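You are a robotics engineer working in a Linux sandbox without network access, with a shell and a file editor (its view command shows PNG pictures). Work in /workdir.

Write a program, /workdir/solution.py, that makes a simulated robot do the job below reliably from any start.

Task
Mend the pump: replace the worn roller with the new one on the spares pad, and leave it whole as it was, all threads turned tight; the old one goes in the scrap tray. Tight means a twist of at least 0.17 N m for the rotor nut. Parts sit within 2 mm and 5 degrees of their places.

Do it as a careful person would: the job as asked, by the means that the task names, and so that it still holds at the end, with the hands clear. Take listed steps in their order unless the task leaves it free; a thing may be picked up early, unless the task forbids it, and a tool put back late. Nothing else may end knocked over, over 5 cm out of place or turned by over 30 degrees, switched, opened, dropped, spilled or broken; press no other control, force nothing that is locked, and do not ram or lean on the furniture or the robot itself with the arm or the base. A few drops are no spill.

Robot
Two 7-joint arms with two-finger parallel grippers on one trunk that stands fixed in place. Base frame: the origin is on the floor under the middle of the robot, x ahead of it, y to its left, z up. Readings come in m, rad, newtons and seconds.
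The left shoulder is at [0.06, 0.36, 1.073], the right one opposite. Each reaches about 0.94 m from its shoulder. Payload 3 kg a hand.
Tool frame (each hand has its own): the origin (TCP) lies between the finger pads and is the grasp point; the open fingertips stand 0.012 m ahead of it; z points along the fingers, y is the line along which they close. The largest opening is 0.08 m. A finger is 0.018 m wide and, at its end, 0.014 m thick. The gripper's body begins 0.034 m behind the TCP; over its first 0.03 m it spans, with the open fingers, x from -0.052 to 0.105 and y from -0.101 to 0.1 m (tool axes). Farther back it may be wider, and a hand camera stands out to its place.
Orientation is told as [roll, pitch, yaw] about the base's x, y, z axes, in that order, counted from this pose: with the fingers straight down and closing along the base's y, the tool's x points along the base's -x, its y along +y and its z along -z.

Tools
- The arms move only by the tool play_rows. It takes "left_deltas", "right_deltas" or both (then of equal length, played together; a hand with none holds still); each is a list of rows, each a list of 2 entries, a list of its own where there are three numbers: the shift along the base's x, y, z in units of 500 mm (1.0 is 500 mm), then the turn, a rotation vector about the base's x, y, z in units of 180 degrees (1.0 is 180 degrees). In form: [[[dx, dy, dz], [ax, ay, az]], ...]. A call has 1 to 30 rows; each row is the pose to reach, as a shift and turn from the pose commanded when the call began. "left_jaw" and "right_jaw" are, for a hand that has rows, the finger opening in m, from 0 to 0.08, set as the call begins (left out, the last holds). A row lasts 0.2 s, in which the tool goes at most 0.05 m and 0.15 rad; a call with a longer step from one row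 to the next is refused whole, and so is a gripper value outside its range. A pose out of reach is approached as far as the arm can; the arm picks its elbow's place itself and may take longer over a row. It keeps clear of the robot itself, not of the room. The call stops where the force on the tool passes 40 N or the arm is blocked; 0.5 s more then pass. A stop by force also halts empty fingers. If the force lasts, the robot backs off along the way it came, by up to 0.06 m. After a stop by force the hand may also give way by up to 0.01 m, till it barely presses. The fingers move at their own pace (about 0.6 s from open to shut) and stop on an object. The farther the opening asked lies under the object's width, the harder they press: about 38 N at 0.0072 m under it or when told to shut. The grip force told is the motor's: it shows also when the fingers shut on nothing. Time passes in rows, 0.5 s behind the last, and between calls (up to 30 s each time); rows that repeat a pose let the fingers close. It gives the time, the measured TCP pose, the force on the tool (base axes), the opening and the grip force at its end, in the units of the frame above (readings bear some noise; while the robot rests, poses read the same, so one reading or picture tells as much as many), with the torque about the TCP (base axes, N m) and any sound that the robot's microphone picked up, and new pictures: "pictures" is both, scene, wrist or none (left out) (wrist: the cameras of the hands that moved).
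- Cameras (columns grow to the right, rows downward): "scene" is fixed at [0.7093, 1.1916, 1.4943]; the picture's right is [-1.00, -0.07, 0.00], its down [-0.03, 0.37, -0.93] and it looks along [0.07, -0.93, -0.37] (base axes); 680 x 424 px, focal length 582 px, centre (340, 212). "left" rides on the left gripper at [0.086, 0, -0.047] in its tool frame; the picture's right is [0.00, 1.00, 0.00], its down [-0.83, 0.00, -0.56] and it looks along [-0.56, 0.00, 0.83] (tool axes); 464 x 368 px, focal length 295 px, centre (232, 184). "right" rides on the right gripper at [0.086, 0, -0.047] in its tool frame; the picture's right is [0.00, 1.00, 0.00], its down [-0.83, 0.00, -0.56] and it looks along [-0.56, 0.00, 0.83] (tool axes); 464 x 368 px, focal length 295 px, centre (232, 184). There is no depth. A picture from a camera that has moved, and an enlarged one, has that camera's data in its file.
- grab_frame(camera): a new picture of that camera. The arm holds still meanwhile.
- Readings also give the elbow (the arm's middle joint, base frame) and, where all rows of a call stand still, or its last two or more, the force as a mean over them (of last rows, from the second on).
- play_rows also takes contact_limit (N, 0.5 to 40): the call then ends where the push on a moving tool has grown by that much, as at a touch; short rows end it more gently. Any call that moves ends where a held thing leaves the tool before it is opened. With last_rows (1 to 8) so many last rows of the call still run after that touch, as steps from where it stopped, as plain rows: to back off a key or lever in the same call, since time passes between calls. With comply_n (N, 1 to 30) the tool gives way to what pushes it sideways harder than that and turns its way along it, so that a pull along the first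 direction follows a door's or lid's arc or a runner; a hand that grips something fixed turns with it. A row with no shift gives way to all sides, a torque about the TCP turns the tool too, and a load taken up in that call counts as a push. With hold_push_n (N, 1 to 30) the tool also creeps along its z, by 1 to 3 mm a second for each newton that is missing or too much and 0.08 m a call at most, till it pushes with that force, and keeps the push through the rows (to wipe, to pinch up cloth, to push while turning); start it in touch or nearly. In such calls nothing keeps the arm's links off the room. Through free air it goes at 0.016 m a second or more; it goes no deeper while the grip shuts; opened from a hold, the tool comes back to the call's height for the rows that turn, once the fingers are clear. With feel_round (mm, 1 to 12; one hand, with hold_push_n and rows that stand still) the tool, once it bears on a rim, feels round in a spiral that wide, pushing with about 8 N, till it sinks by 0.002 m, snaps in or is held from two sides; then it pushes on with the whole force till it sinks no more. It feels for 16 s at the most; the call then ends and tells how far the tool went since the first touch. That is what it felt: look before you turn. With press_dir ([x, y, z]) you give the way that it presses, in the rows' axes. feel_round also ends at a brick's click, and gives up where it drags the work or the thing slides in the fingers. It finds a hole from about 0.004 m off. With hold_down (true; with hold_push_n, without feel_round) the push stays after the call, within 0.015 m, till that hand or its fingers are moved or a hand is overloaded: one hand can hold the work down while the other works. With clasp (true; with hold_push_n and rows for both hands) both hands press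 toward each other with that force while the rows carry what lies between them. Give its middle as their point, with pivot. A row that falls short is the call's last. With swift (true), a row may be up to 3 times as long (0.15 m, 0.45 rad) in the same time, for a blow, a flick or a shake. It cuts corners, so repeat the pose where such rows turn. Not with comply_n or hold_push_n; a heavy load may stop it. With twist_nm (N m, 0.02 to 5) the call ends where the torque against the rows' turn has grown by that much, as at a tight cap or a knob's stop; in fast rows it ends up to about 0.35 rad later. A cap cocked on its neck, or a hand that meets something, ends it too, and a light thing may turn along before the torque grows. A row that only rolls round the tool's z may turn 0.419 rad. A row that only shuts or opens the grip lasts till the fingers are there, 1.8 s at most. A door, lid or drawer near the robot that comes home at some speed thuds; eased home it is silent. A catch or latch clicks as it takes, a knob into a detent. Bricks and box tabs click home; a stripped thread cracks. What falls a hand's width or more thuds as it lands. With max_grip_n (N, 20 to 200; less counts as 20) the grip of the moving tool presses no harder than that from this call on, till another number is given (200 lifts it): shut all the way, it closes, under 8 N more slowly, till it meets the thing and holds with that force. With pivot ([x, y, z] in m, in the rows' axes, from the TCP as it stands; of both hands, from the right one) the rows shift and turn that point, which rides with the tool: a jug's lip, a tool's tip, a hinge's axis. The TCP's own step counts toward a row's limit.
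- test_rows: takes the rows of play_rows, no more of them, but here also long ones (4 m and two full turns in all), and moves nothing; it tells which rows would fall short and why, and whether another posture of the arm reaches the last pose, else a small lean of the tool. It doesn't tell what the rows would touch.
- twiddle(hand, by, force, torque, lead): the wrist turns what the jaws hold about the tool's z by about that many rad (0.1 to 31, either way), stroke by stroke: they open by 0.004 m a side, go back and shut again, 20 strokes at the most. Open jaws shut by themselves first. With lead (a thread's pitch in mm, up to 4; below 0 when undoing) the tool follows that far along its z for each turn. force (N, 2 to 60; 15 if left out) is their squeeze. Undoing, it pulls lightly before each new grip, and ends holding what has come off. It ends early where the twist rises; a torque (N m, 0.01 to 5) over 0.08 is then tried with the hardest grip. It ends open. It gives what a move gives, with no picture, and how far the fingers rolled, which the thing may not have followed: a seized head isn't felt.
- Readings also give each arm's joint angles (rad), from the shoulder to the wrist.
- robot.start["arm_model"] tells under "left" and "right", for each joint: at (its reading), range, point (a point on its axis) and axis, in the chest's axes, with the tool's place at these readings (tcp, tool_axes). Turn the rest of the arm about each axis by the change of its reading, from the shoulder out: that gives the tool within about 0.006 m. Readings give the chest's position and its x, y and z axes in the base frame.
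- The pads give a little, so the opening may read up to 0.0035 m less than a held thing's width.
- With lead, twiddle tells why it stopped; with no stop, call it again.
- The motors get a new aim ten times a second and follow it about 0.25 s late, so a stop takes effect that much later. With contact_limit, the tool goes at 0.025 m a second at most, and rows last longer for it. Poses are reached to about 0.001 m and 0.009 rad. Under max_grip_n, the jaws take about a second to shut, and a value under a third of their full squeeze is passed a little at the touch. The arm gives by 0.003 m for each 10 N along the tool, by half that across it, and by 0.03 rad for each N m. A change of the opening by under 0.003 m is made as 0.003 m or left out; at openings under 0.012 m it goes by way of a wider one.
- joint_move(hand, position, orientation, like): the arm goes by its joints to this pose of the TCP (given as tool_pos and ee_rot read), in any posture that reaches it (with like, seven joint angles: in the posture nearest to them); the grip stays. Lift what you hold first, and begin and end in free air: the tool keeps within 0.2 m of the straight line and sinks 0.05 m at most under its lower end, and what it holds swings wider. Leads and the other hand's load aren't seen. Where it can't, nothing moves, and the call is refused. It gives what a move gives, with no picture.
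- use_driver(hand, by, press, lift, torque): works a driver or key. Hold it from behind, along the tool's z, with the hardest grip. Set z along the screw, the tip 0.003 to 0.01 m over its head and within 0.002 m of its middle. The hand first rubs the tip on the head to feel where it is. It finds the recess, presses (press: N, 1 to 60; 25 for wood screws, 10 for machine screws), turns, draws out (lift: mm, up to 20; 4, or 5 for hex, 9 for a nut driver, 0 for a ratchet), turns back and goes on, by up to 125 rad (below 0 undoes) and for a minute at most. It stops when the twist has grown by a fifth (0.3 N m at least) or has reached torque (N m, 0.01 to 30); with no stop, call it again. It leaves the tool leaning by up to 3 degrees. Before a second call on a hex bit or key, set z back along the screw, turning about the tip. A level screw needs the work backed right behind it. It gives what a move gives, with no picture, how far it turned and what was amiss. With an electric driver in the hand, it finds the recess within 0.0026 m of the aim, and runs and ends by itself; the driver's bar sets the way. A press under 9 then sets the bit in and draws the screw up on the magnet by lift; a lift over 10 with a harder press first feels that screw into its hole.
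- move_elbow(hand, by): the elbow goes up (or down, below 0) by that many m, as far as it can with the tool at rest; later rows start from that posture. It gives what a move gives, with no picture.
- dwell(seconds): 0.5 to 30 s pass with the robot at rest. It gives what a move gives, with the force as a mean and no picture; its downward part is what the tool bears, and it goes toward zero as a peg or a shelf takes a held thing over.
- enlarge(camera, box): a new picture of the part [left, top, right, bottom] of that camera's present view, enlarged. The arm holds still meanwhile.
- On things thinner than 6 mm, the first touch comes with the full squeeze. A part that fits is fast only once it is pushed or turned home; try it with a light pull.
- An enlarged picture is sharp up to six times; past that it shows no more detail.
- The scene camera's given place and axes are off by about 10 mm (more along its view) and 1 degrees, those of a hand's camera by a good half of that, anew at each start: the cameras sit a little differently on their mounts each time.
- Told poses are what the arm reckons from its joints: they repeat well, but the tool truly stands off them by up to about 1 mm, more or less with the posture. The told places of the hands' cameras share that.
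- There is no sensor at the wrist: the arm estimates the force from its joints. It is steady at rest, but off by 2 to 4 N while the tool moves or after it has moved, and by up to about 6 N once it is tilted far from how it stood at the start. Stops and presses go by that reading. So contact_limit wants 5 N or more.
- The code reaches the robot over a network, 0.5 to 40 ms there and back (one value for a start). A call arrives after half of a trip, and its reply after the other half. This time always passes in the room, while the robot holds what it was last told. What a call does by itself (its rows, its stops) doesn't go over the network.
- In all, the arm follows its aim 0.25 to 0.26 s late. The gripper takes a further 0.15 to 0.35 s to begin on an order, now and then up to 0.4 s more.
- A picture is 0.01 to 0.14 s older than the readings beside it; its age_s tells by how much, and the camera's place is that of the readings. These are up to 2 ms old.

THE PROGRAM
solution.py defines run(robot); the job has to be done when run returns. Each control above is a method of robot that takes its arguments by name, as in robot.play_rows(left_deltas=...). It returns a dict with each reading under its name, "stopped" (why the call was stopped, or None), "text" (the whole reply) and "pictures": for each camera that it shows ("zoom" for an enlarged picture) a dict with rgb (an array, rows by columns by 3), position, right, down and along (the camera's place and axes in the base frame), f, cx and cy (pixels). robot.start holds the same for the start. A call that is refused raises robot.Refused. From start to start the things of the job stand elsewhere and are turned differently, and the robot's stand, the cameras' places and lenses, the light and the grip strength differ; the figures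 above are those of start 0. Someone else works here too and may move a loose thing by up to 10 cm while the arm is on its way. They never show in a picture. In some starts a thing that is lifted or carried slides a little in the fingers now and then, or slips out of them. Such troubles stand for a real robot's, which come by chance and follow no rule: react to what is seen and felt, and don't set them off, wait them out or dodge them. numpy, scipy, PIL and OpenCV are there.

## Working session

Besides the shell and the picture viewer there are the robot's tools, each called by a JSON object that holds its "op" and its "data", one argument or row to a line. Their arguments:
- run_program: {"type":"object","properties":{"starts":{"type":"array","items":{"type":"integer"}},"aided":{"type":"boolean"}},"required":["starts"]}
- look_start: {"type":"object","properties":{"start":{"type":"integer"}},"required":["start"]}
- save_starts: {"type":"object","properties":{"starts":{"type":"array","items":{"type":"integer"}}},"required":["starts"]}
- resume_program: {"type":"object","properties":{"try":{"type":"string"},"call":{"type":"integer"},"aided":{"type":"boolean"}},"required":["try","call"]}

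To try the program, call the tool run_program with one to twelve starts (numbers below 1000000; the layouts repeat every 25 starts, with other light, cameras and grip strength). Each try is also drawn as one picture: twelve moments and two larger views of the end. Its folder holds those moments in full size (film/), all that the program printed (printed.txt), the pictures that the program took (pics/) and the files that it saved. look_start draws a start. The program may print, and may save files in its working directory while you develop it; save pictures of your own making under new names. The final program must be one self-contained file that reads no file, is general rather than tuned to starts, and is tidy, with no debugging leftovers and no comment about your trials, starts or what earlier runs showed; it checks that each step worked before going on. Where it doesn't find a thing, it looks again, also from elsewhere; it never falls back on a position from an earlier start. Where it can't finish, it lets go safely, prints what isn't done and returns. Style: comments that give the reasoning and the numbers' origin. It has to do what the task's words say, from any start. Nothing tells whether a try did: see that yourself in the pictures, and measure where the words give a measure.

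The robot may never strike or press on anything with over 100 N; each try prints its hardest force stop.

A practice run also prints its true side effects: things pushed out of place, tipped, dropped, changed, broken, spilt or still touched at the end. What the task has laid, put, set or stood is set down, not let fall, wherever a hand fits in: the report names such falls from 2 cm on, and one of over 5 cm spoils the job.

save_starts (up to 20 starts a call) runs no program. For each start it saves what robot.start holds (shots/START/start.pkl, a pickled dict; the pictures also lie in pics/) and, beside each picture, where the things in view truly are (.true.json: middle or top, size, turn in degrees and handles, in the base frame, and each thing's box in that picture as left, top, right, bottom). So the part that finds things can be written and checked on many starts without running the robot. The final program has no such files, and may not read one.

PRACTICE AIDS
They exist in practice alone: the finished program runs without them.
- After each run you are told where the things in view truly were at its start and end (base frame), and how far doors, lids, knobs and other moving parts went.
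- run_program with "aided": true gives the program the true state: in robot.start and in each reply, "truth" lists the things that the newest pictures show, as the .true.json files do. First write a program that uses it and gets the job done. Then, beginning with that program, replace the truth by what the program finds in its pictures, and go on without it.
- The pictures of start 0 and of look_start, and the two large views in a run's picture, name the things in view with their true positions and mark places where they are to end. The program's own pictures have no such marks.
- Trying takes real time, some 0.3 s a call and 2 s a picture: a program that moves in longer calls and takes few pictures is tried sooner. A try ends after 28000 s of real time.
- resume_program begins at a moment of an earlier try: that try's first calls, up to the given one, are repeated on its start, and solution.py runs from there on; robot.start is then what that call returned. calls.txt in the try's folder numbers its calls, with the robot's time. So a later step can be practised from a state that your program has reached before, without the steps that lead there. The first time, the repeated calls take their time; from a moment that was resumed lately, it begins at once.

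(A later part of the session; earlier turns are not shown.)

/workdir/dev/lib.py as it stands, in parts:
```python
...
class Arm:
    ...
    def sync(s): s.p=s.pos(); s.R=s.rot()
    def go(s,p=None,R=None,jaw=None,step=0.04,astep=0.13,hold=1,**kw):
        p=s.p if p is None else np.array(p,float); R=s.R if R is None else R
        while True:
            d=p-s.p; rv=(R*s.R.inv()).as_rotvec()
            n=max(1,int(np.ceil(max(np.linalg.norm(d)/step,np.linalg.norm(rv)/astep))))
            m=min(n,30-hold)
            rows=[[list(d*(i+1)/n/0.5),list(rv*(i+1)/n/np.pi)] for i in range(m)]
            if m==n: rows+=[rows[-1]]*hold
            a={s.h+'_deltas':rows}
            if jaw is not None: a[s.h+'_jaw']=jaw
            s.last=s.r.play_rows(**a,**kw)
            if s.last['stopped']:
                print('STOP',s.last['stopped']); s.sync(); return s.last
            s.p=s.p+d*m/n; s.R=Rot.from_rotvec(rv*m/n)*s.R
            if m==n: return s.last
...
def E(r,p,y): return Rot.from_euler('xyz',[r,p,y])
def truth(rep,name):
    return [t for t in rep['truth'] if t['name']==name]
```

View /workdir/dev/m.png

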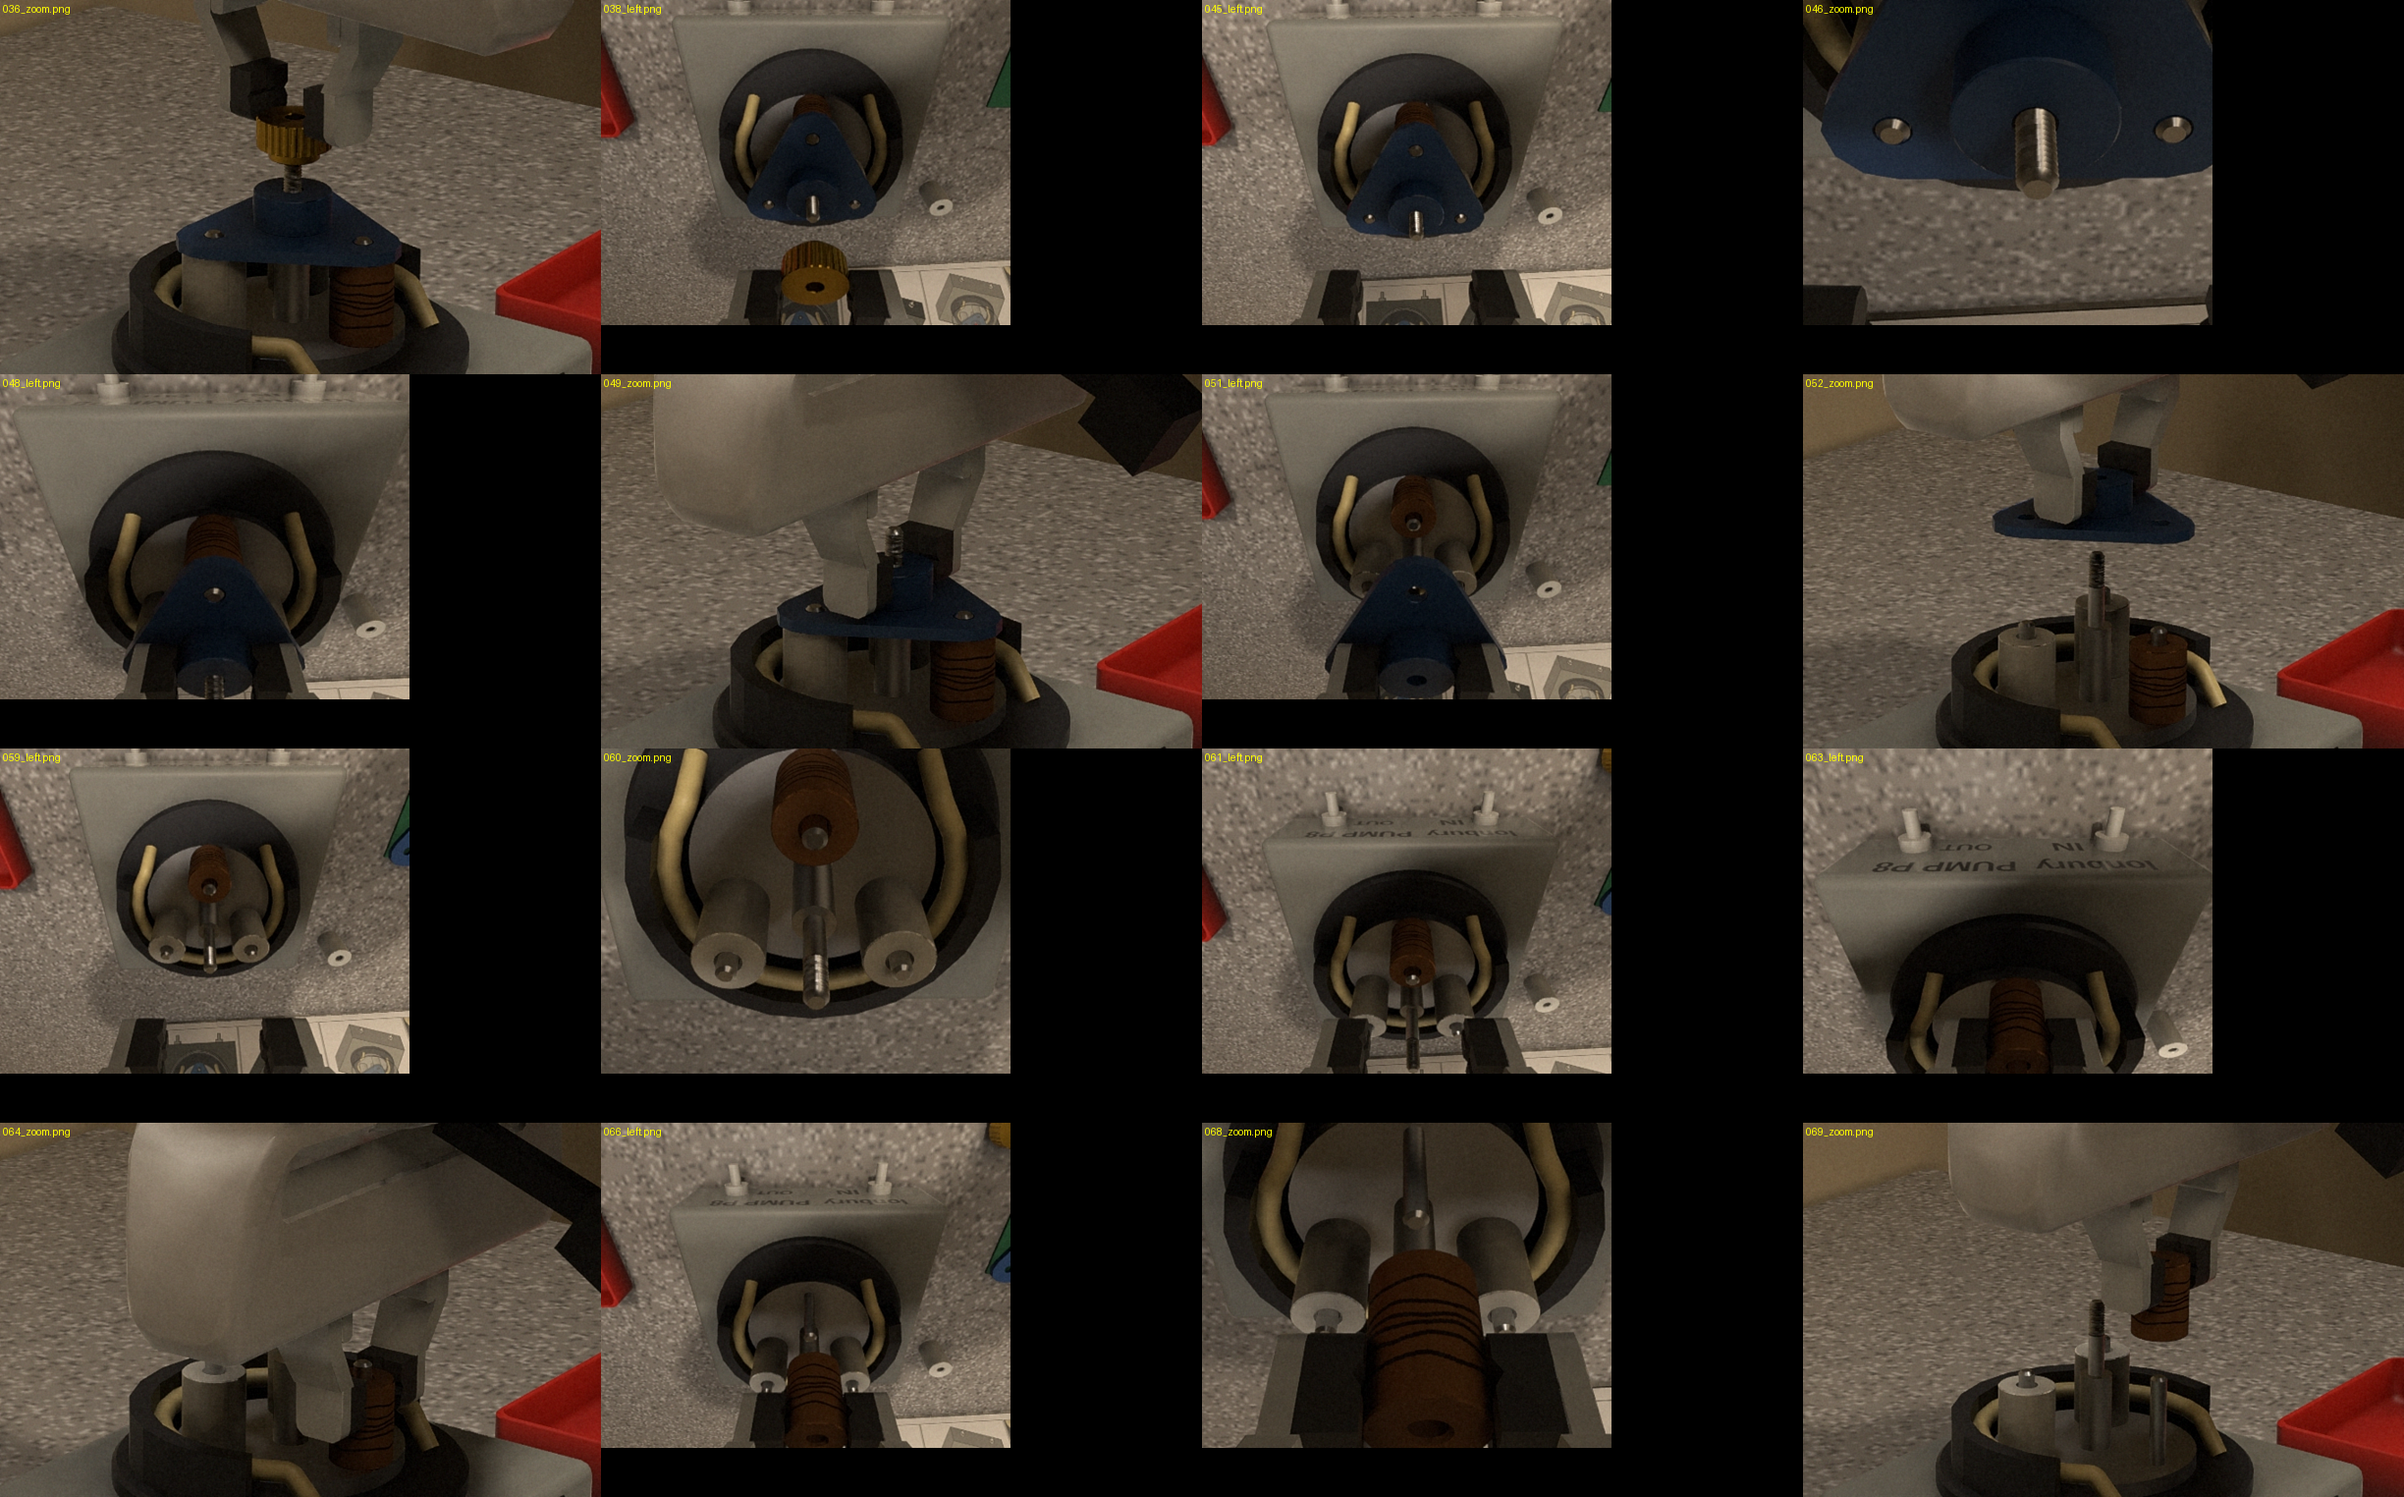

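```bash
cat > /workdir/dev/e4.py <<'EOF'
def brief(r,tag=''):
    h='left'
    ex=[l for l in r['text'].split('\n') if not l.startswith(('right','chest','left','t:','stops so'))]
    print(tag,'t',r['t'],r[h+'_tool_pos'],r[h+'_ee_rot'],'F',r[h+'_wrist_force'],'T',r[h+'_torque'][2],'gap',r[h+'_finger_gap'],r[h+'_finger_force'],ex)
def tr(robot,*names):
    r=robot.grab_frame(camera='left')
    for n in names: print('      ',[(t['name'],t['centre'],t['yaw'],t['tilt']) for t in truth(r,n)])
    return r
def roll(robot,L,ang,dz,jaw,pre=0,**kw):
    n=int(np.ceil(abs(ang)/0.41))
    rows=[[[0,0,0],[0,0,0]]]*pre+[[[0,0,dz*(i+1)/n/0.5],[0,0,ang*(i+1)/n/np.pi]] for i in range(n)]
    r=robot.play_rows(left_deltas=rows,left_jaw=jaw,**kw); L.last=r
    if r['stopped']: L.sync()
    else: L.p=L.p+[0,0,dz]; L.R=E(0,0,ang)*L.R
    return r
def run(robot):
    L=Arm(robot,'left'); Rr=Arm(robot,'right')
    Rr.go([0.45,-0.45,1.22])
    x,y=truth(robot.start,'rotor nut')[0]['centre'][:2]
    new=[t for t in truth(robot.start,'roller') if t['centre'][2]<0.9][0]['centre']
    G=[x-0.05,y+0.35]; N=[x-0.115,y+0.17]; P=[x-0.045,y+0.18]
    L.go([x,y,1.07],E(0,0,0),jaw=0.05); L.go([x,y,1.014],step=0.02)
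    brief(L.go(jaw=0.025,hold=3),'guard')
    L.go([x,y,1.095],step=0.015); L.go(G+[1.095],step=0.02); L.go(G+[0.97],step=0.02)
    brief(L.go(G+[0.96],contact_limit=6),'down'); L.go(jaw=0.05,hold=2); L.go(G+[1.05]); tr(robot,'pump guard')
    L.go([x,y,1.05],jaw=0.036); L.go([x,y,0.990],step=0.02)
    brief(roll(robot,L,-3.9,0,0.036),'back'); print(L.last['text'])
    for k in range(8):
        brief(L.go(jaw=0.019,hold=0),'shut')
        brief(roll(robot,L,5.3,0.00084,0.019),'undo')
        if k>=5:
            z=L.p[2]; brief(L.go(L.p+[0,0,0.003],hold=2),'pull'); L.go(L.p-[0,0,0.003])
        brief(roll(robot,L,-5.3,0,0.034,pre=3),'back')
        tr(robot,'rotor nut')
    roll(robot,L,3.9,0,0.034)
    brief(L.go(jaw=0.021,hold=0),'shut')
    brief(L.go([x,y,1.012],step=0.004),'lift'); r=tr(robot,'rotor nut'); off=L.p[2]-truth(r,'rotor nut')[0]['foot_top_z'][0]; print(off)
    L.go(N+[1.012],step=0.02); L.go(N+[0.875+off],step=0.02); brief(L.go(N+[0.865+off],contact_limit=6),'down'); L.go(jaw=0.04,hold=2); L.go(N+[1.02])
    L.go([x,y,1.02]); L.go([x,y,0.9795],step=0.01); brief(L.go(jaw=0.022,hold=2),'plate')
    L.go([x,y,1.016],step=0.006); L.go(P+[1.016],step=0.02); L.go(P+[0.897],step=0.02); brief(L.go(P+[0.885],contact_limit=6),'down'); L.go(jaw=0.04,hold=2); L.go(P+[1.02]); tr(robot,'rotor plate')
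    L.go([x-0.028,y,1.02],jaw=0.032); L.go([x-0.028,y,0.96],step=0.01); brief(L.go(jaw=0.017,hold=2),'worn')
    L.go([x-0.028,y,1.0],step=0.006); T=[x-0.035,y-0.19]; L.go(T+[1.0],step=0.02); L.go(T+[0.907],step=0.02); brief(L.go(T+[0.895],contact_limit=6),'down'); L.go(jaw=0.032,hold=2); L.go(T+[1.03]); tr(robot,'worn roller')
    q=list(new[:2]); L.go(q+[1.03],E(0,0,-1.2)); L.go([q[0],q[1],0.897],step=0.02); brief(L.go(jaw=0.017,hold=2),'new')
    L.go(q+[1.01],step=0.02); L.go([x-0.028,y,1.01],E(0,0,0),step=0.02); tr(robot,'roller')
    robot.enlarge(camera='left',box=[172,210,292,368])
EOF
cd /workdir; cat dev/lib.py dev/e4.py > solution.py
```

```text
(no output)
```

{"op": "run_program", "data": {
  "starts": [28,53],
  "aided": true
}}

```text
start 28: the program ran to its end; ended at 163 s after 88 calls; force stops 0; side effects: pp roller2 is still touched; picture: runs/009_start28/film.png
truly, at the start (base frame, m): roller middle [0.717, 0.144, 0.947], turned -90.0 degrees; roller middle [0.717, 0.096, 0.947], turned -90.0 degrees; roller middle [0.786, 0.242, 0.884], turned 120.0 degrees; rotor plate middle [0.696, 0.12, 0.969], turned -90.0 degrees; rotor nut middle [0.703, 0.12, 0.984], turned -90.0 degrees; pump guard middle [0.703, 0.12, 0.972], turned -90.0 degrees; worn roller middle [0.675, 0.12, 0.947], turned -90.0 degrees; scrap top [0.668, -0.08, 0.874], turned -90.0 degrees; scrap tray middle [0.668, -0.08, 0.882], turned -90.0 degrees; spares pad middle [0.658, 0.3, 0.871], turned -90.0 degrees
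truly, at the end (base frame, m): roller middle [0.717, 0.144, 0.947], turned -90.0 degrees; roller middle [0.717, 0.096, 0.947], turned -90.0 degrees; roller middle [0.674, 0.12, 0.997], turned -171.0 degrees; rotor plate middle [0.651, 0.3, 0.881], turned -90.0 degrees; rotor nut middle [0.588, 0.29, 0.877], turned 178.0 degrees; pump guard middle [0.654, 0.47, 0.922], turned -90.0 degrees; worn roller middle [0.668, -0.07, 0.888], turned -90.0 degrees; scrap top [0.668, -0.08, 0.874], turned -90.0 degrees; peristaltic pump middle [0.695, 0.12, 0.93], turned -90.0 degrees; spares pad middle [0.658, 0.3, 0.871], turned -90.0 degrees; scrap tray middle [0.668, -0.08, 0.882], turned -90.0 degrees; leaflet middle [1.003, 0.267, 1.003], turned -85.0 degrees
truly, parts that move: left lab cupboard door turns from 0 (shut) to 108 (open) degrees: 0 at the start, 0 to 0 on the way, 0 at the end; right lab cupboard door turns from 0 (shut) to 108 (open) degrees: 0 at the start, 0 to 0 on the way, 0 at the end
63] [0.0, 0.002, 1.399] F [-1.1, 1.2, -0.7] T 0.0 gap 0.0241 34.1 []
pull t 99.3 [0.7028, 0.1204, 0.9992] [0.0, 0.002, 1.398] F [-1.3, 1.7, -1.0] T -0.08 gap 0.0241 34.2 []
back t 104.5 [0.703, 0.1202, 0.9961] [0.002, -0.002, 2.379] F [0.7, 1.5, -1.9] T -0.09 gap 0.034 0.0 []
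       [('rotor nut', [0.703, 0.12, 0.99], 178.0, 0)]
shut t 108.2 [0.7029, 0.1204, 0.9963] [0.002, 0.001, -0.002] F [1.6, 1.0, -0.6] T 0.0 gap 0.0244 21.2 []
lift t 109.7 [0.7028, 0.1203, 1.0112] [0.002, 0.003, -0.002] F [0.3, 2.0, -1.0] T -0.18 gap 0.0244 21.0 []
       [('rotor nut', [0.703, 0.12, 1.005], 178.0, 0)]
0.014000000000000012
STOP stopped in row 2 (left hand): the force on the tool changed by as much as was asked; the commanded pose now lies on the row's line, as far along as the tool got
down t 115.8 [0.5881, 0.2899, 0.8828] [0.002, 0.003, -0.002] F [-0.3, -1.3, 0.5] T 0.04 gap 0.0244 21.0 ["stopped in row 2 (left hand): the force on the tool changed by as much as was asked; the commanded pose now lies on the row's line, as far along as the tool got"]
plate t 124.2 [0.7031, 0.1199, 0.9789] [0.002, 0.003, -0.002] F [0.8, 0.7, -0.9] T 0.07 gap 0.0255 20.1 []
STOP stopped in row 2 (left hand): the force on the tool changed by as much as was asked; the commanded pose now lies on the row's line, as far along as the tool got
down t 132.2 [0.6576, 0.2997, 0.8907] [0.002, 0.003, -0.002] F [-0.5, 0.6, -0.8] T 0.01 gap 0.0255 19.9 ["stopped in row 2 (left hand): the force on the tool changed by as much as was asked; the commanded pose now lies on the row's line, as far along as the tool got"]
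       [('rotor plate', [0.651, 0.3, 0.881], -90.0, 0)]
worn t 140.6 [0.6754, 0.1202, 0.9597] [0.002, 0.001, -0.002] F [-0.5, 0.3, 0.4] T 0.12 gap 0.0204 21.3 []
STOP stopped in row 2 (left hand): the force on the tool changed by as much as was asked; the commanded pose now lies on the row's line, as far along as the tool got
down t 148.4 [0.6689, -0.0698, 0.9005] [0.002, 0.001, -0.002] F [-0.5, 0.2, -0.1] T 0.01 gap 0.0204 21.8 ["stopped in row 2 (left hand): the force on the tool changed by as much as was asked; the commanded pose now lies on the row's line, as far along as the tool got"]
       [('worn roller', [0.668, -0.07, 0.888], -90.0, 0)]
new t 157.8 [0.7858, 0.2419, 0.8968] [-0.003, 0.0, -1.199] F [1.4, 1.5, -0.2] T -0.17 gap 0.0204 20.9 []
       [('roller', [0.717, 0.144, 0.947], -90.0, 0), ('roller', [0.717, 0.096, 0.947], -90.0, 0), ('roller', [0.674, 0.12, 0.997], -171.0, 0)]

start 53: the program ran to its end; ended at 158 s after 88 calls; force stops 0; side effects: pp roller2 is still touched; picture: runs/009_start53/film.png
truly, at the start (base frame, m): roller middle [0.717, 0.144, 0.947], turned -90.0 degrees; roller middle [0.717, 0.096, 0.947], turned -90.0 degrees; roller middle [0.786, 0.242, 0.884], turned 120.0 degrees; rotor plate middle [0.696, 0.12, 0.969], turned -90.0 degrees; rotor nut middle [0.703, 0.12, 0.984], turned -90.0 degrees; pump guard middle [0.703, 0.12, 0.972], turned -90.0 degrees; worn roller middle [0.675, 0.12, 0.947], turned -90.0 degrees; scrap top [0.668, -0.08, 0.874], turned -90.0 degrees; scrap tray middle [0.668, -0.08, 0.882], turned -90.0 degrees; spares pad middle [0.658, 0.3, 0.871], turned -90.0 degrees; peristaltic pump middle [0.695, 0.12, 0.93], turned -90.0 degrees
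truly, at the end (base frame, m): roller middle [0.717, 0.144, 0.947], turned -90.0 degrees; roller middle [0.717, 0.096, 0.947], turned -90.0 degrees; roller middle [0.674, 0.12, 0.997], turned -171.0 degrees; rotor plate middle [0.651, 0.3, 0.881], turned -90.0 degrees; rotor nut middle [0.587, 0.29, 0.877], turned 180.0 degrees; pump guard middle [0.653, 0.47, 0.922], turned -90.0 degrees; worn roller middle [0.668, -0.07, 0.888], turned -109.0 degrees; scrap top [0.668, -0.08, 0.874], turned -90.0 degrees; peristaltic pump middle [0.695, 0.12, 0.93], turned -90.0 degrees; spares pad middle [0.658, 0.3, 0.871], turned -90.0 degrees; scrap tray middle [0.668, -0.08, 0.882], turned -90.0 degrees; leaflet middle [1.003, 0.267, 1.003], turned -85.0 degrees
truly, parts that move: left lab cupboard door turns from 0 (shut) to 108 (open) degrees: 0 at the start, 0 to 0 on the way, 0 at the end; right lab cupboard door turns from 0 (shut) to 108 (open) degrees: 0 at the start, 0 to 0 on the way, 0 at the end
94.6 [0.7029, 0.12, 0.9959] [0.002, 0.002, 1.402] F [0.5, 0.3, 0.4] T 0.02 gap 0.0238 38.4 []
pull t 95.8 [0.7032, 0.1199, 0.9991] [0.002, 0.002, 1.4] F [0.4, -0.3, 0.6] T 0.0 gap 0.0238 38.6 []
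back t 100.8 [0.7027, 0.1202, 0.9965] [-0.002, -0.004, 2.376] F [0.0, -1.8, 0.4] T -0.06 gap 0.0338 0.1 []
       [('rotor nut', [0.703, 0.12, 0.99], 179.0, 0)]
shut t 104.4 [0.7034, 0.1203, 0.9963] [-0.001, -0.003, -0.003] F [1.1, 0.0, 1.1] T -0.01 gap 0.0245 23.3 []
lift t 105.9 [0.7031, 0.1205, 1.0118] [-0.001, -0.003, -0.003] F [0.6, 0.3, 1.1] T -0.19 gap 0.0245 23.3 []
       [('rotor nut', [0.703, 0.12, 1.006], 179.0, 0)]
0.013000000000000012
STOP stopped in row 2 (left hand): the force on the tool changed by as much as was asked; the commanded pose now lies on the row's line, as far along as the tool got
down t 111.9 [0.5878, 0.2903, 0.8828] [0.0, 0.001, 0.003] F [2.8, -0.9, 1.2] T -0.06 gap 0.0245 23.5 ["stopped in row 2 (left hand): the force on the tool changed by as much as was asked; the commanded pose now lies on the row's line, as far along as the tool got"]
plate t 120.0 [0.7029, 0.12, 0.9796] [0.0, 0.001, 0.003] F [1.6, -2.0, 0.8] T 0.0 gap 0.0252 22.9 []
STOP stopped in row 2 (left hand): the force on the tool changed by as much as was asked; the commanded pose now lies on the row's line, as far along as the tool got
down t 127.9 [0.6582, 0.3, 0.891] [0.0, 0.001, 0.003] F [1.7, 0.9, -0.9] T 0.11 gap 0.0254 24.0 ["stopped in row 2 (left hand): the force on the tool changed by as much as was asked; the commanded pose now lies on the row's line, as far along as the tool got"]
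       [('rotor plate', [0.651, 0.3, 0.881], -90.0, 0)]
worn t 136.5 [0.675, 0.12, 0.9598] [0.0, 0.0, 0.003] F [-0.5, 0.8, 0.5] T 0.0 gap 0.0203 23.0 []
STOP stopped in row 2 (left hand): the force on the tool changed by as much as was asked; the commanded pose now lies on the row's line, as far along as the tool got
down t 144.1 [0.6683, -0.07, 0.9012] [0.0, 0.0, 0.003] F [0.8, -1.7, 0.5] T -0.03 gap 0.0202 22.1 ["stopped in row 2 (left hand): the force on the tool changed by as much as was asked; the commanded pose now lies on the row's line, as far along as the tool got"]
       [('worn roller', [0.668, -0.07, 0.888], -109.0, 0)]
new t 153.3 [0.7861, 0.2424, 0.8969] [-0.003, -0.002, -1.197] F [0.7, -1.0, 0.3] T -0.02 gap 0.0202 23.2 []
       [('roller', [0.717, 0.144, 0.947], -90.0, 0), ('roller', [0.717, 0.096, 0.947], -90.0, 0), ('roller', [0.674, 0.12, 0.997], -171.0, 0)]
```

```bash
cd /workdir/runs; ls; cat 009*/printed.txt | cut -c1-220
```

```text
003_start3
004_start3
005_start3
006_start3
007_start3
008_start3
009_start28
009_start53
guard t 8.4 [0.7025, 0.1201, 1.0141] [0.002, 0.0, 0.0] F [0.7, 1.3, -0.1] T 0.0 gap 0.0278 17.3 []
STOP stopped in row 2 (left hand): the force on the tool changed by as much as was asked; the commanded pose now lies on the row's line, as far along as the tool got
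down t 18.1 [0.6532, 0.4699, 0.9638] [0.0, 0.0, 0.0] F [0.3, 0.9, 0.3] T 0.04 gap 0.0278 17.9 ["stopped in row 2 (left hand): the force on the tool changed by as much as was asked; the commanded pose now lies on the row'
       [('pump guard', [0.654, 0.47, 0.922], -90.0, 0)]
back t 27.4 [0.703, 0.1197, 0.9898] [0.0, 0.0, 2.379] F [1.0, 0.4, -1.4] T -0.09 gap 0.0359 0.0 []
t: 27.4
left_tool_pos: [0.703, 0.1197, 0.9898]
left_ee_rot: [0.0, 0.0, 2.379]
left_wrist_force: [1.0, 0.4, -1.4]
left_torque: [0.01, 0.16, -0.09]
left_finger_gap: 0.0359
left_finger_force: 0.0
left_joint angles: [-0.223, 0.62, 0.731, 1.569, -0.443, 1.126, -3.295]
left_elbow: [0.3001, 0.3579, 1.2949]
right_tool_pos: [0.4497, -0.4502, 1.2201]
right_ee_rot: [0.0, 0.002, 0.0]
right_wrist_force: [-0.5, 0.2, -0.5]
right_torque: [-0.11, -0.07, 0.0]
right_finger_gap: 0.0799
right_finger_force: 0.0
right_joint angles: [0.216, -0.536, -0.339, 2.183, -0.173, 1.473, -0.061]
right_elbow: [-0.027, -0.4072, 1.3841]
left joints allow a turn about the tool's z of: [0.524, -5.76]
chest position: [0.0001, -0.0, 1.073]
chest axes: [[1.0, 0.0, -0.0001], [0.0, 1.0, 0.0001], [0.0001, -0.0001, 1.0]]
shut t 29.1 [0.7028, 0.1198, 0.9899] [0.0, 0.0, 2.38] F [1.1, 0.7, -1.2] T -0.13 gap 0.0237 34.5 []
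undo t 32.2 [0.7029, 0.1201, 0.9904] [0.002, -0.002, 1.402] F [-0.8, 1.5, -1.6] T -0.01 gap 0.0237 33.9 []
back t 36.3 [0.7026, 0.1195, 0.9912] [-0.005, 0.0, 2.374] F [-0.2, -0.1, -0.6] T -0.03 gap 0.0337 0.0 []
       [('rotor nut', [0.703, 0.12, 0.985], -146.0, 0)]
shut t 37.5 [0.7026, 0.1202, 0.9905] [-0.003, -0.002, 2.387] F [0.8, 0.4, -1.0] T 0.02 gap 0.0237 34.3 []
undo t 40.6 [0.703, 0.1203, 0.9916] [-0.003, 0.0, 1.402] F [0.6, -0.5, -0.3] T -0.09 gap 0.0237 34.0 []
back t 44.7 [0.7035, 0.1203, 0.9911] [0.0, 0.0, 2.372] F [0.0, 0.7, 0.3] T 0.14 gap 0.0337 0.1 []
       [('rotor nut', [0.703, 0.12, 0.986], 157.0, 0)]
shut t 45.9 [0.7031, 0.12, 0.9911] [0.002, 0.0, 2.384] F [-0.7, 1.3, 0.6] T 0.14 gap 0.0241 33.9 []
undo t 49.1 [0.703, 0.1201, 0.9918] [0.0, 0.002, 1.398] F [-0.5, 1.5, -0.8] T -0.09 gap 0.0241 34.1 []
back t 53.3 [0.7033, 0.1205, 0.9921] [-0.002, 0.0, 2.381] F [-1.8, 0.2, -1.1] T 0.03 gap 0.034 0.1 []
       [('rotor nut', [0.703, 0.12, 0.987], 100.0, 0)]
shut t 54.9 [0.7027, 0.1198, 0.9922] [0.0, 0.0, 2.383] F [-1.7, -0.1, -0.5] T 0.05 gap 0.0241 34.1 []
undo t 58.0 [0.7029, 0.1201, 0.993] [0.0, 0.002, 1.4] F [-1.4, 1.1, 0.1] T -0.13 gap 0.0241 33.9 []
back t 62.1 [0.7029, 0.1207, 0.9927] [-0.003, 0.0, 2.38] F [0.1, 2.1, -0.8] T -0.02 gap 0.034 0.1 []
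       [('rotor nut', [0.703, 0.12, 0.988], 43.0, 0)]
shut t 63.7 [0.7031, 0.1197, 0.993] [-0.005, 0.0, 2.38] F [-0.1, 1.8, -0.8] T -0.01 gap 0.0241 34.1 []
undo t 66.8 [0.7029, 0.1199, 0.9939] [-0.002, 0.0, 1.4] F [-0.2, -0.3, 0.0] T 0.0 gap 0.0241 34.1 []
back t 70.9 [0.7026, 0.1192, 0.994] [-0.005, 0.0, 2.374] F [-0.5, 0.4, 0.9] T 0.01 gap 0.034 0.1 []
       [('rotor nut', [0.703, 0.12, 0.989], -13.0, 0)]
shut t 72.8 [0.703, 0.1198, 0.9937] [-0.003, 0.0, 2.386] F [0.2, 1.3, 0.5] T -0.03 gap 0.0241 33.5 []
undo t 76.0 [0.703, 0.1199, 0.9942] [-0.001, -0.002, 1.402] F [-0.2, 0.8, 0.6] T -0.03 gap 0.0241 33.9 []
pull t 77.1 [0.703, 0.1199, 0.9942] [0.0, -0.002, 1.4] F [0.2, 0.8, -7.2] T -0.02 gap 0.0241 34.6 []
back t 82.1 [0.7027, 0.1201, 0.9945] [0.005, 0.0, 2.373] F [0.0, 0.0, -1.2] T -0.11 gap 0.034 0.0 []
       [('rotor nut', [0.703, 0.12, 0.99], -69.0, 0)]
shut t 83.9 [0.7028, 0.12, 0.9945] [0.005, 0.0, 2.386] F [0.5, 0.0, -0.3] T -0.08 gap 0.0241 34.2 []
undo t 87.0 [0.7029, 0.1206, 0.9953] [0.002, -0.003, 1.4] F [-0.3, 1.7, 0.5] T -0.11 gap 0.0241 34.0 []
pull t 88.1 [0.7029, 0.1206, 0.9954] [0.002, -0.003, 1.396] F [0.2, 1.2, -7.5] T -0.1 gap 0.0241 33.6 []
back t 93.2 [0.7033, 0.1201, 0.9958] [0.0, 0.002, 2.376] F [-0.5, 0.1, -0.9] T -0.02 gap 0.034 0.1 []
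       [('rotor nut', [0.703, 0.12, 0.99], -126.0, 0)]
shut t 95.1 [0.7031, 0.1201, 0.9956] [0.002, 0.0, 2.38] F [-0.2, 0.1, -1.4] T -0.07 gap 0.0241 34.3 []
undo t 98.2 [0.7032, 0.1201, 0.9963] [0.0, 0.002, 1.399] F [-1.1, 1.2, -0.7] T 0.0 gap 0.0241 34.1 []
pull t 99.3 [0.7028, 0.1204, 0.9992] [0.0, 0.002, 1.398] F [-1.3, 1.7, -1.0] T -0.08 gap 0.0241 34.2 []
back t 104.5 [0.703, 0.1202, 0.9961] [0.002, -0.002, 2.379] F [0.7, 1.5, -1.9] T -0.09 gap 0.034 0.0 []
       [('rotor nut', [0.703, 0.12, 0.99], 178.0, 0)]
shut t 108.2 [0.7029, 0.1204, 0.9963] [0.002, 0.001, -0.002] F [1.6, 1.0, -0.6] T 0.0 gap 0.0244 21.2 []
lift t 109.7 [0.7028, 0.1203, 1.0112] [0.002, 0.003, -0.002] F [0.3, 2.0, -1.0] T -0.18 gap 0.0244 21.0 []
       [('rotor nut', [0.703, 0.12, 1.005], 178.0, 0)]
0.014000000000000012
STOP stopped in row 2 (left hand): the force on the tool changed by as much as was asked; the commanded pose now lies on the row's line, as far along as the tool got
down t 115.8 [0.5881, 0.2899, 0.8828] [0.002, 0.003, -0.002] F [-0.3, -1.3, 0.5] T 0.04 gap 0.0244 21.0 ["stopped in row 2 (left hand): the force on the tool changed by as much as was asked; the commanded pose now lies o
plate t 124.2 [0.7031, 0.1199, 0.9789] [0.002, 0.003, -0.002] F [0.8, 0.7, -0.9] T 0.07 gap 0.0255 20.1 []
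STOP stopped in row 2 (left hand): the force on the tool changed by as much as was asked; the commanded pose now lies on the row's line, as far along as the tool got
down t 132.2 [0.6576, 0.2997, 0.8907] [0.002, 0.003, -0.002] F [-0.5, 0.6, -0.8] T 0.01 gap 0.0255 19.9 ["stopped in row 2 (left hand): the force on the tool changed by as much as was asked; the commanded pose now lies o
       [('rotor plate', [0.651, 0.3, 0.881], -90.0, 0)]
worn t 140.6 [0.6754, 0.1202, 0.9597] [0.002, 0.001, -0.002] F [-0.5, 0.3, 0.4] T 0.12 gap 0.0204 21.3 []
STOP stopped in row 2 (left hand): the force on the tool changed by as much as was asked; the commanded pose now lies on the row's line, as far along as the tool got
down t 148.4 [0.6689, -0.0698, 0.9005] [0.002, 0.001, -0.002] F [-0.5, 0.2, -0.1] T 0.01 gap 0.0204 21.8 ["stopped in row 2 (left hand): the force on the tool changed by as much as was asked; the commanded pose now lies 
       [('worn roller', [0.668, -0.07, 0.888], -90.0, 0)]
new t 157.8 [0.7858, 0.2419, 0.8968] [-0.003, 0.0, -1.199] F [1.4, 1.5, -0.2] T -0.17 gap 0.0204 20.9 []
       [('roller', [0.717, 0.144, 0.947], -90.0, 0), ('roller', [0.717, 0.096, 0.947], -90.0, 0), ('roller', [0.674, 0.12, 0.997], -171.0, 0)]
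guard t 8.1 [0.7028, 0.1199, 1.014] [0.0, 0.0, 0.0] F [2.9, -0.6, -0.5] T 0.05 gap 0.0277 20.4 []
STOP stopped in row 2 (left hand): the force on the tool changed by as much as was asked; the commanded pose now lies on the row's line, as far along as the tool got
down t 17.7 [0.6531, 0.4702, 0.9638] [0.0, 0.0, 0.0] F [1.5, -2.7, -0.7] T 0.07 gap 0.0277 20.0 ["stopped in row 2 (left hand): the force on the tool changed by as much as was asked; the commanded pose now lies on the ro
       [('pump guard', [0.653, 0.47, 0.922], -90.0, 0)]
back t 27.1 [0.7036, 0.1206, 0.9901] [0.0, 0.002, 2.375] F [0.7, 1.4, 1.7] T -0.06 gap 0.0356 0.0 []
t: 27.1
left_tool_pos: [0.7036, 0.1206, 0.9901]
left_ee_rot: [0.0, 0.002, 2.375]
left_wrist_force: [0.7, 1.4, 1.7]
left_torque: [-0.08, 0.03, -0.06]
left_finger_gap: 0.0356
left_finger_force: 0.0
left_joint angles: [-0.227, 0.62, 0.735, 1.569, -0.447, 1.126, -3.297]
left_elbow: [0.2998, 0.359, 1.295]
right_tool_pos: [0.45, -0.4496, 1.2199]
right_ee_rot: [0.0, 0.0, 0.0]
right_wrist_force: [0.7, 0.2, 0.3]
right_torque: [-0.01, 0.07, 0.08]
right_finger_gap: 0.0799
right_finger_force: 0.0
right_joint angles: [0.094, -0.518, -0.246, 2.185, -0.122, 1.463, -0.108]
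right_elbow: [-0.0249, -0.3878, 1.3869]
left joints allow a turn about the tool's z of: [0.524, -5.76]
chest position: [0.0003, 0.0, 1.073]
chest axes: [[1.0, 0.0, -0.0001], [0.0, 1.0, -0.0001], [0.0001, 0.0001, 1.0]]
shut t 28.2 [0.7029, 0.1199, 0.9897] [0.0, 0.002, 2.386] F [1.8, 1.2, 1.0] T -0.1 gap 0.0238 31.4 []
undo t 31.3 [0.7032, 0.1201, 0.9908] [0.002, -0.002, 1.402] F [1.9, 0.1, 2.9] T -0.09 gap 0.0238 31.7 []
back t 35.2 [0.7029, 0.1195, 0.9907] [0.002, 0.0, 2.375] F [2.3, -0.9, 1.2] T 0.04 gap 0.0338 0.1 []
       [('rotor nut', [0.703, 0.12, 0.985], -146.0, 0)]
shut t 36.4 [0.703, 0.12, 0.9908] [0.002, 0.0, 2.386] F [1.3, -0.6, 2.3] T -0.03 gap 0.0238 35.0 []
undo t 39.5 [0.7031, 0.1202, 0.9918] [0.0, -0.002, 1.4] F [0.3, -0.4, -0.8] T -0.05 gap 0.0238 34.8 []
back t 43.4 [0.7024, 0.1191, 0.9915] [-0.004, -0.002, 2.37] F [1.5, -2.3, -0.5] T -0.02 gap 0.0337 0.0 []
       [('rotor nut', [0.703, 0.12, 0.986], 157.0, 0)]
shut t 44.5 [0.7026, 0.12, 0.9916] [-0.004, -0.002, 2.382] F [1.3, -2.0, 0.1] T -0.1 gap 0.0239 38.6 []
undo t 47.6 [0.703, 0.1203, 0.9925] [-0.002, -0.002, 1.401] F [1.1, -3.2, 1.7] T 0.02 gap 0.0238 38.9 []
back t 51.7 [0.7032, 0.1206, 0.9928] [0.001, 0.004, 2.375] F [0.9, 0.3, 0.3] T -0.07 gap 0.0338 0.1 []
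       [('rotor nut', [0.703, 0.12, 0.987], 101.0, 0)]
shut t 52.8 [0.703, 0.1198, 0.993] [0.002, 0.005, 2.386] F [2.6, 0.0, 0.3] T -0.07 gap 0.0239 38.8 []
undo t 55.9 [0.7031, 0.1198, 0.9936] [0.0, -0.004, 1.401] F [0.3, -1.3, 0.9] T -0.04 gap 0.0239 38.7 []
back t 60.2 [0.7028, 0.119, 0.9935] [-0.004, 0.0, 2.375] F [-0.6, -0.2, 0.2] T 0.03 gap 0.034 0.0 []
       [('rotor nut', [0.703, 0.12, 0.988], 44.0, 0)]
shut t 61.3 [0.7031, 0.1199, 0.9932] [-0.004, -0.002, 2.382] F [0.0, 0.3, 0.3] T 0.02 gap 0.0241 38.4 []
undo t 64.4 [0.7031, 0.1199, 0.9941] [-0.002, -0.002, 1.403] F [0.9, -0.6, -0.5] T -0.02 gap 0.0241 39.2 []
back t 68.3 [0.7029, 0.1196, 0.9941] [0.0, 0.002, 2.377] F [1.6, -2.7, 0.1] T -0.15 gap 0.034 0.1 []
       [('rotor nut', [0.703, 0.12, 0.989], -12.0, 0)]
shut t 70.2 [0.7029, 0.1198, 0.994] [0.0, 0.002, 2.386] F [2.1, -2.3, 0.8] T -0.13 gap 0.0241 39.1 []
undo t 73.3 [0.7031, 0.1202, 0.9947] [0.0, 0.0, 1.403] F [0.3, 1.7, 0.9] T -0.03 gap 0.0241 39.1 []
pull t 74.4 [0.7031, 0.1202, 0.9947] [0.0, 0.0, 1.401] F [0.8, 1.4, -6.9] T -0.02 gap 0.0241 39.0 []
back t 79.3 [0.7036, 0.12, 0.9948] [0.0, 0.002, 2.379] F [0.8, -1.0, 1.0] T -0.04 gap 0.0342 0.0 []
       [('rotor nut', [0.703, 0.12, 0.99], -69.0, 0)]
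shut t 80.8 [0.7032, 0.1198, 0.9945] [0.0, 0.002, 2.379] F [0.9, -1.7, 1.0] T -0.23 gap 0.0241 38.9 []
undo t 83.9 [0.7031, 0.1198, 0.9953] [0.002, 0.0, 1.404] F [0.5, -1.6, 0.2] T -0.25 gap 0.0241 38.7 []
pull t 85.0 [0.7031, 0.1198, 0.9953] [0.002, 0.0, 1.404] F [1.0, -1.7, -7.7] T -0.21 gap 0.0241 38.8 []
back t 90.0 [0.7034, 0.121, 0.9955] [0.002, 0.004, 2.377] F [2.1, 0.5, 1.9] T -0.03 gap 0.034 0.0 []
       [('rotor nut', [0.703, 0.12, 0.99], -124.0, 0)]
shut t 91.5 [0.7032, 0.1195, 0.9952] [0.0, 0.004, 2.388] F [2.1, 0.4, -0.2] T -0.09 gap 0.0238 39.0 []
undo t 94.6 [0.7029, 0.12, 0.9959] [0.002, 0.002, 1.402] F [0.5, 0.3, 0.4] T 0.02 gap 0.0238 38.4 []
pull t 95.8 [0.7032, 0.1199, 0.9991] [0.002, 0.002, 1.4] F [0.4, -0.3, 0.6] T 0.0 gap 0.0238 38.6 []
back t 100.8 [0.7027, 0.1202, 0.9965] [-0.002, -0.004, 2.376] F [0.0, -1.8, 0.4] T -0.06 gap 0.0338 0.1 []
       [('rotor nut', [0.703, 0.12, 0.99], 179.0, 0)]
shut t 104.4 [0.7034, 0.1203, 0.9963] [-0.001, -0.003, -0.003] F [1.1, 0.0, 1.1] T -0.01 gap 0.0245 23.3 []
lift t 105.9 [0.7031, 0.1205, 1.0118] [-0.001, -0.003, -0.003] F [0.6, 0.3, 1.1] T -0.19 gap 0.0245 23.3 []
       [('rotor nut', [0.703, 0.12, 1.006], 179.0, 0)]
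0.013000000000000012
STOP stopped in row 2 (left hand): the force on the tool changed by as much as was asked; the commanded pose now lies on the row's line, as far along as the tool got
down t 111.9 [0.5878, 0.2903, 0.8828] [0.0, 0.001, 0.003] F [2.8, -0.9, 1.2] T -0.06 gap 0.0245 23.5 ["stopped in row 2 (left hand): the force on the tool changed by as much as was asked; the commanded pose now lies on t
plate t 120.0 [0.7029, 0.12, 0.9796] [0.0, 0.001, 0.003] F [1.6, -2.0, 0.8] T 0.0 gap 0.0252 22.9 []
STOP stopped in row 2 (left hand): the force on the tool changed by as much as was asked; the commanded pose now lies on the row's line, as far along as the tool got
down t 127.9 [0.6582, 0.3, 0.891] [0.0, 0.001, 0.003] F [1.7, 0.9, -0.9] T 0.11 gap 0.0254 24.0 ["stopped in row 2 (left hand): the force on the tool changed by as much as was asked; the commanded pose now lies on the ro
       [('rotor plate', [0.651, 0.3, 0.881], -90.0, 0)]
worn t 136.5 [0.675, 0.12, 0.9598] [0.0, 0.0, 0.003] F [-0.5, 0.8, 0.5] T 0.0 gap 0.0203 23.0 []
STOP stopped in row 2 (left hand): the force on the tool changed by as much as was asked; the commanded pose now lies on the row's line, as far along as the tool got
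down t 144.1 [0.6683, -0.07, 0.9012] [0.0, 0.0, 0.003] F [0.8, -1.7, 0.5] T -0.03 gap 0.0202 22.1 ["stopped in row 2 (left hand): the force on the tool changed by as much as was asked; the commanded pose now lies on the 
       [('worn roller', [0.668, -0.07, 0.888], -109.0, 0)]
new t 153.3 [0.7861, 0.2424, 0.8969] [-0.003, -0.002, -1.197] F [0.7, -1.0, 0.3] T -0.02 gap 0.0202 23.2 []
       [('roller', [0.717, 0.144, 0.947], -90.0, 0), ('roller', [0.717, 0.096, 0.947], -90.0, 0), ('roller', [0.674, 0.12, 0.997], -171.0, 0)]
```

```bash
cd /workdir; cat > dev/h.py <<'EOF'
def brief(r,tag='',h='left'):
    ex=[l[:70] for l in r['text'].split('\n') if not l.startswith(('right','chest','left','t:','stops so'))]
    print(tag,'t',r['t'],r[h+'_tool_pos'],r[h+'_ee_rot'],'F',r[h+'_wrist_force'],'T',r[h+'_torque'][2],'gap',r[h+'_finger_gap'],r[h+'_finger_force'],ex)
def tr(robot,*names):
    r=robot.grab_frame(camera='left')
    for n in names: print('      ',[(t['name'],t['centre'],t['yaw'],t['tilt']) for t in truth(r,n) if not (n=='roller' and abs(t['centre'][0]-0.717)<0.001)])
    return r
def roll(robot,L,ang,dz,jaw,pre=0,**kw):
    n=int(np.ceil(abs(ang)/0.41))
    rows=[[[0,0,0],[0,0,0]]]*pre+[[[0,0,dz*(i+1)/n/0.5],[0,0,ang*(i+1)/n/np.pi]] for i in range(n)]
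    r=robot.play_rows(left_deltas=rows,left_jaw=jaw,**kw); L.last=r
    if r['stopped']: L.sync()
    else: L.p=L.p+[0,0,dz]; L.R=E(0,0,ang)*L.R
    return r
EOF
sed -i "s/print('STOP',s.last\['stopped'\]); //" dev/lib.py
cat > dev/e5.py <<'EOF'
def run(robot):
    L=Arm(robot,'left'); x,y=0.703,0.12
    for dx,dy in [(0,0),(0,0.0015),(0,0.002),(0,0.003),(0.0025,0),(-0.002,0)]:
        L.go([x-0.028+dx,y+dy,0.998],E(0,0,0)); brief(L.go([x-0.028+dx,y+dy,0.984],contact_limit=7),f'roller {dx} {dy}'); 
        L.go([x-0.028+dx,y+dy,0.998]); tr(robot,'roller')
    L.go([x-0.028,y,0.998]); brief(L.go([x-0.028,y,0.955],contact_limit=7),'seat'); tr(robot,'roller')
    brief(L.go(L.p-[0,0,0.003],hold=2),'press')
    brief(L.go(jaw=0.032,hold=2),'open'); L.go([x-0.028,y,1.02]); tr(robot,'roller')
    P=[0.658,0.3]; L.go(P+[1.02],jaw=0.04); L.go(P+[0.8915],step=0.02); brief(L.go(jaw=0.022,hold=2),'plate')
    L.go(P+[1.016],step=0.02); L.go([x,y,1.016],step=0.02); tr(robot,'rotor plate')
    for dx,dy,a in [(0,0,0),(0,0.0015,0),(0,0.0025,0),(0,0,0.04),(0,0,0.07)]:
        L.go([x+dx,y+dy,1.012],E(0,0,a)); brief(L.go([x+dx,y+dy,0.981],contact_limit=7),f'plate {dx} {dy} {a}'); 
        L.go([x+dx,y+dy,1.016],step=0.01); tr(robot,'rotor plate')
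    L.go([x,y,1.012],E(0,0,0)); brief(L.go([x,y,0.974],contact_limit=7),'seat'); brief(L.go(L.p-[0,0,0.003],hold=2),'press')
    brief(L.go(jaw=0.04,hold=2),'open'); L.go([x,y,1.02]); tr(robot,'rotor plate')
    N=[0.588,0.29]; L.go(N+[1.02],jaw=0.04); L.go(N+[0.8835],step=0.02); brief(L.go(jaw=0.021,hold=2),'nut')
    L.go(N+[1.012],step=0.02); L.go([x,y,1.012],step=0.02); tr(robot,'rotor nut')
    for dx,dy in [(0,0.0025),(0,0.0015),(0,0)]:
        L.go([x+dx,y+dy,1.008]); brief(L.go([x+dx,y+dy,0.992],contact_limit=7),f'nut {dx} {dy}'); tr(robot,'rotor nut')
        if dy: L.go([x+dx,y+dy,1.008])
EOF
cat dev/lib.py dev/h.py dev/e5.py > solution.py
```

```text
(no output)
```

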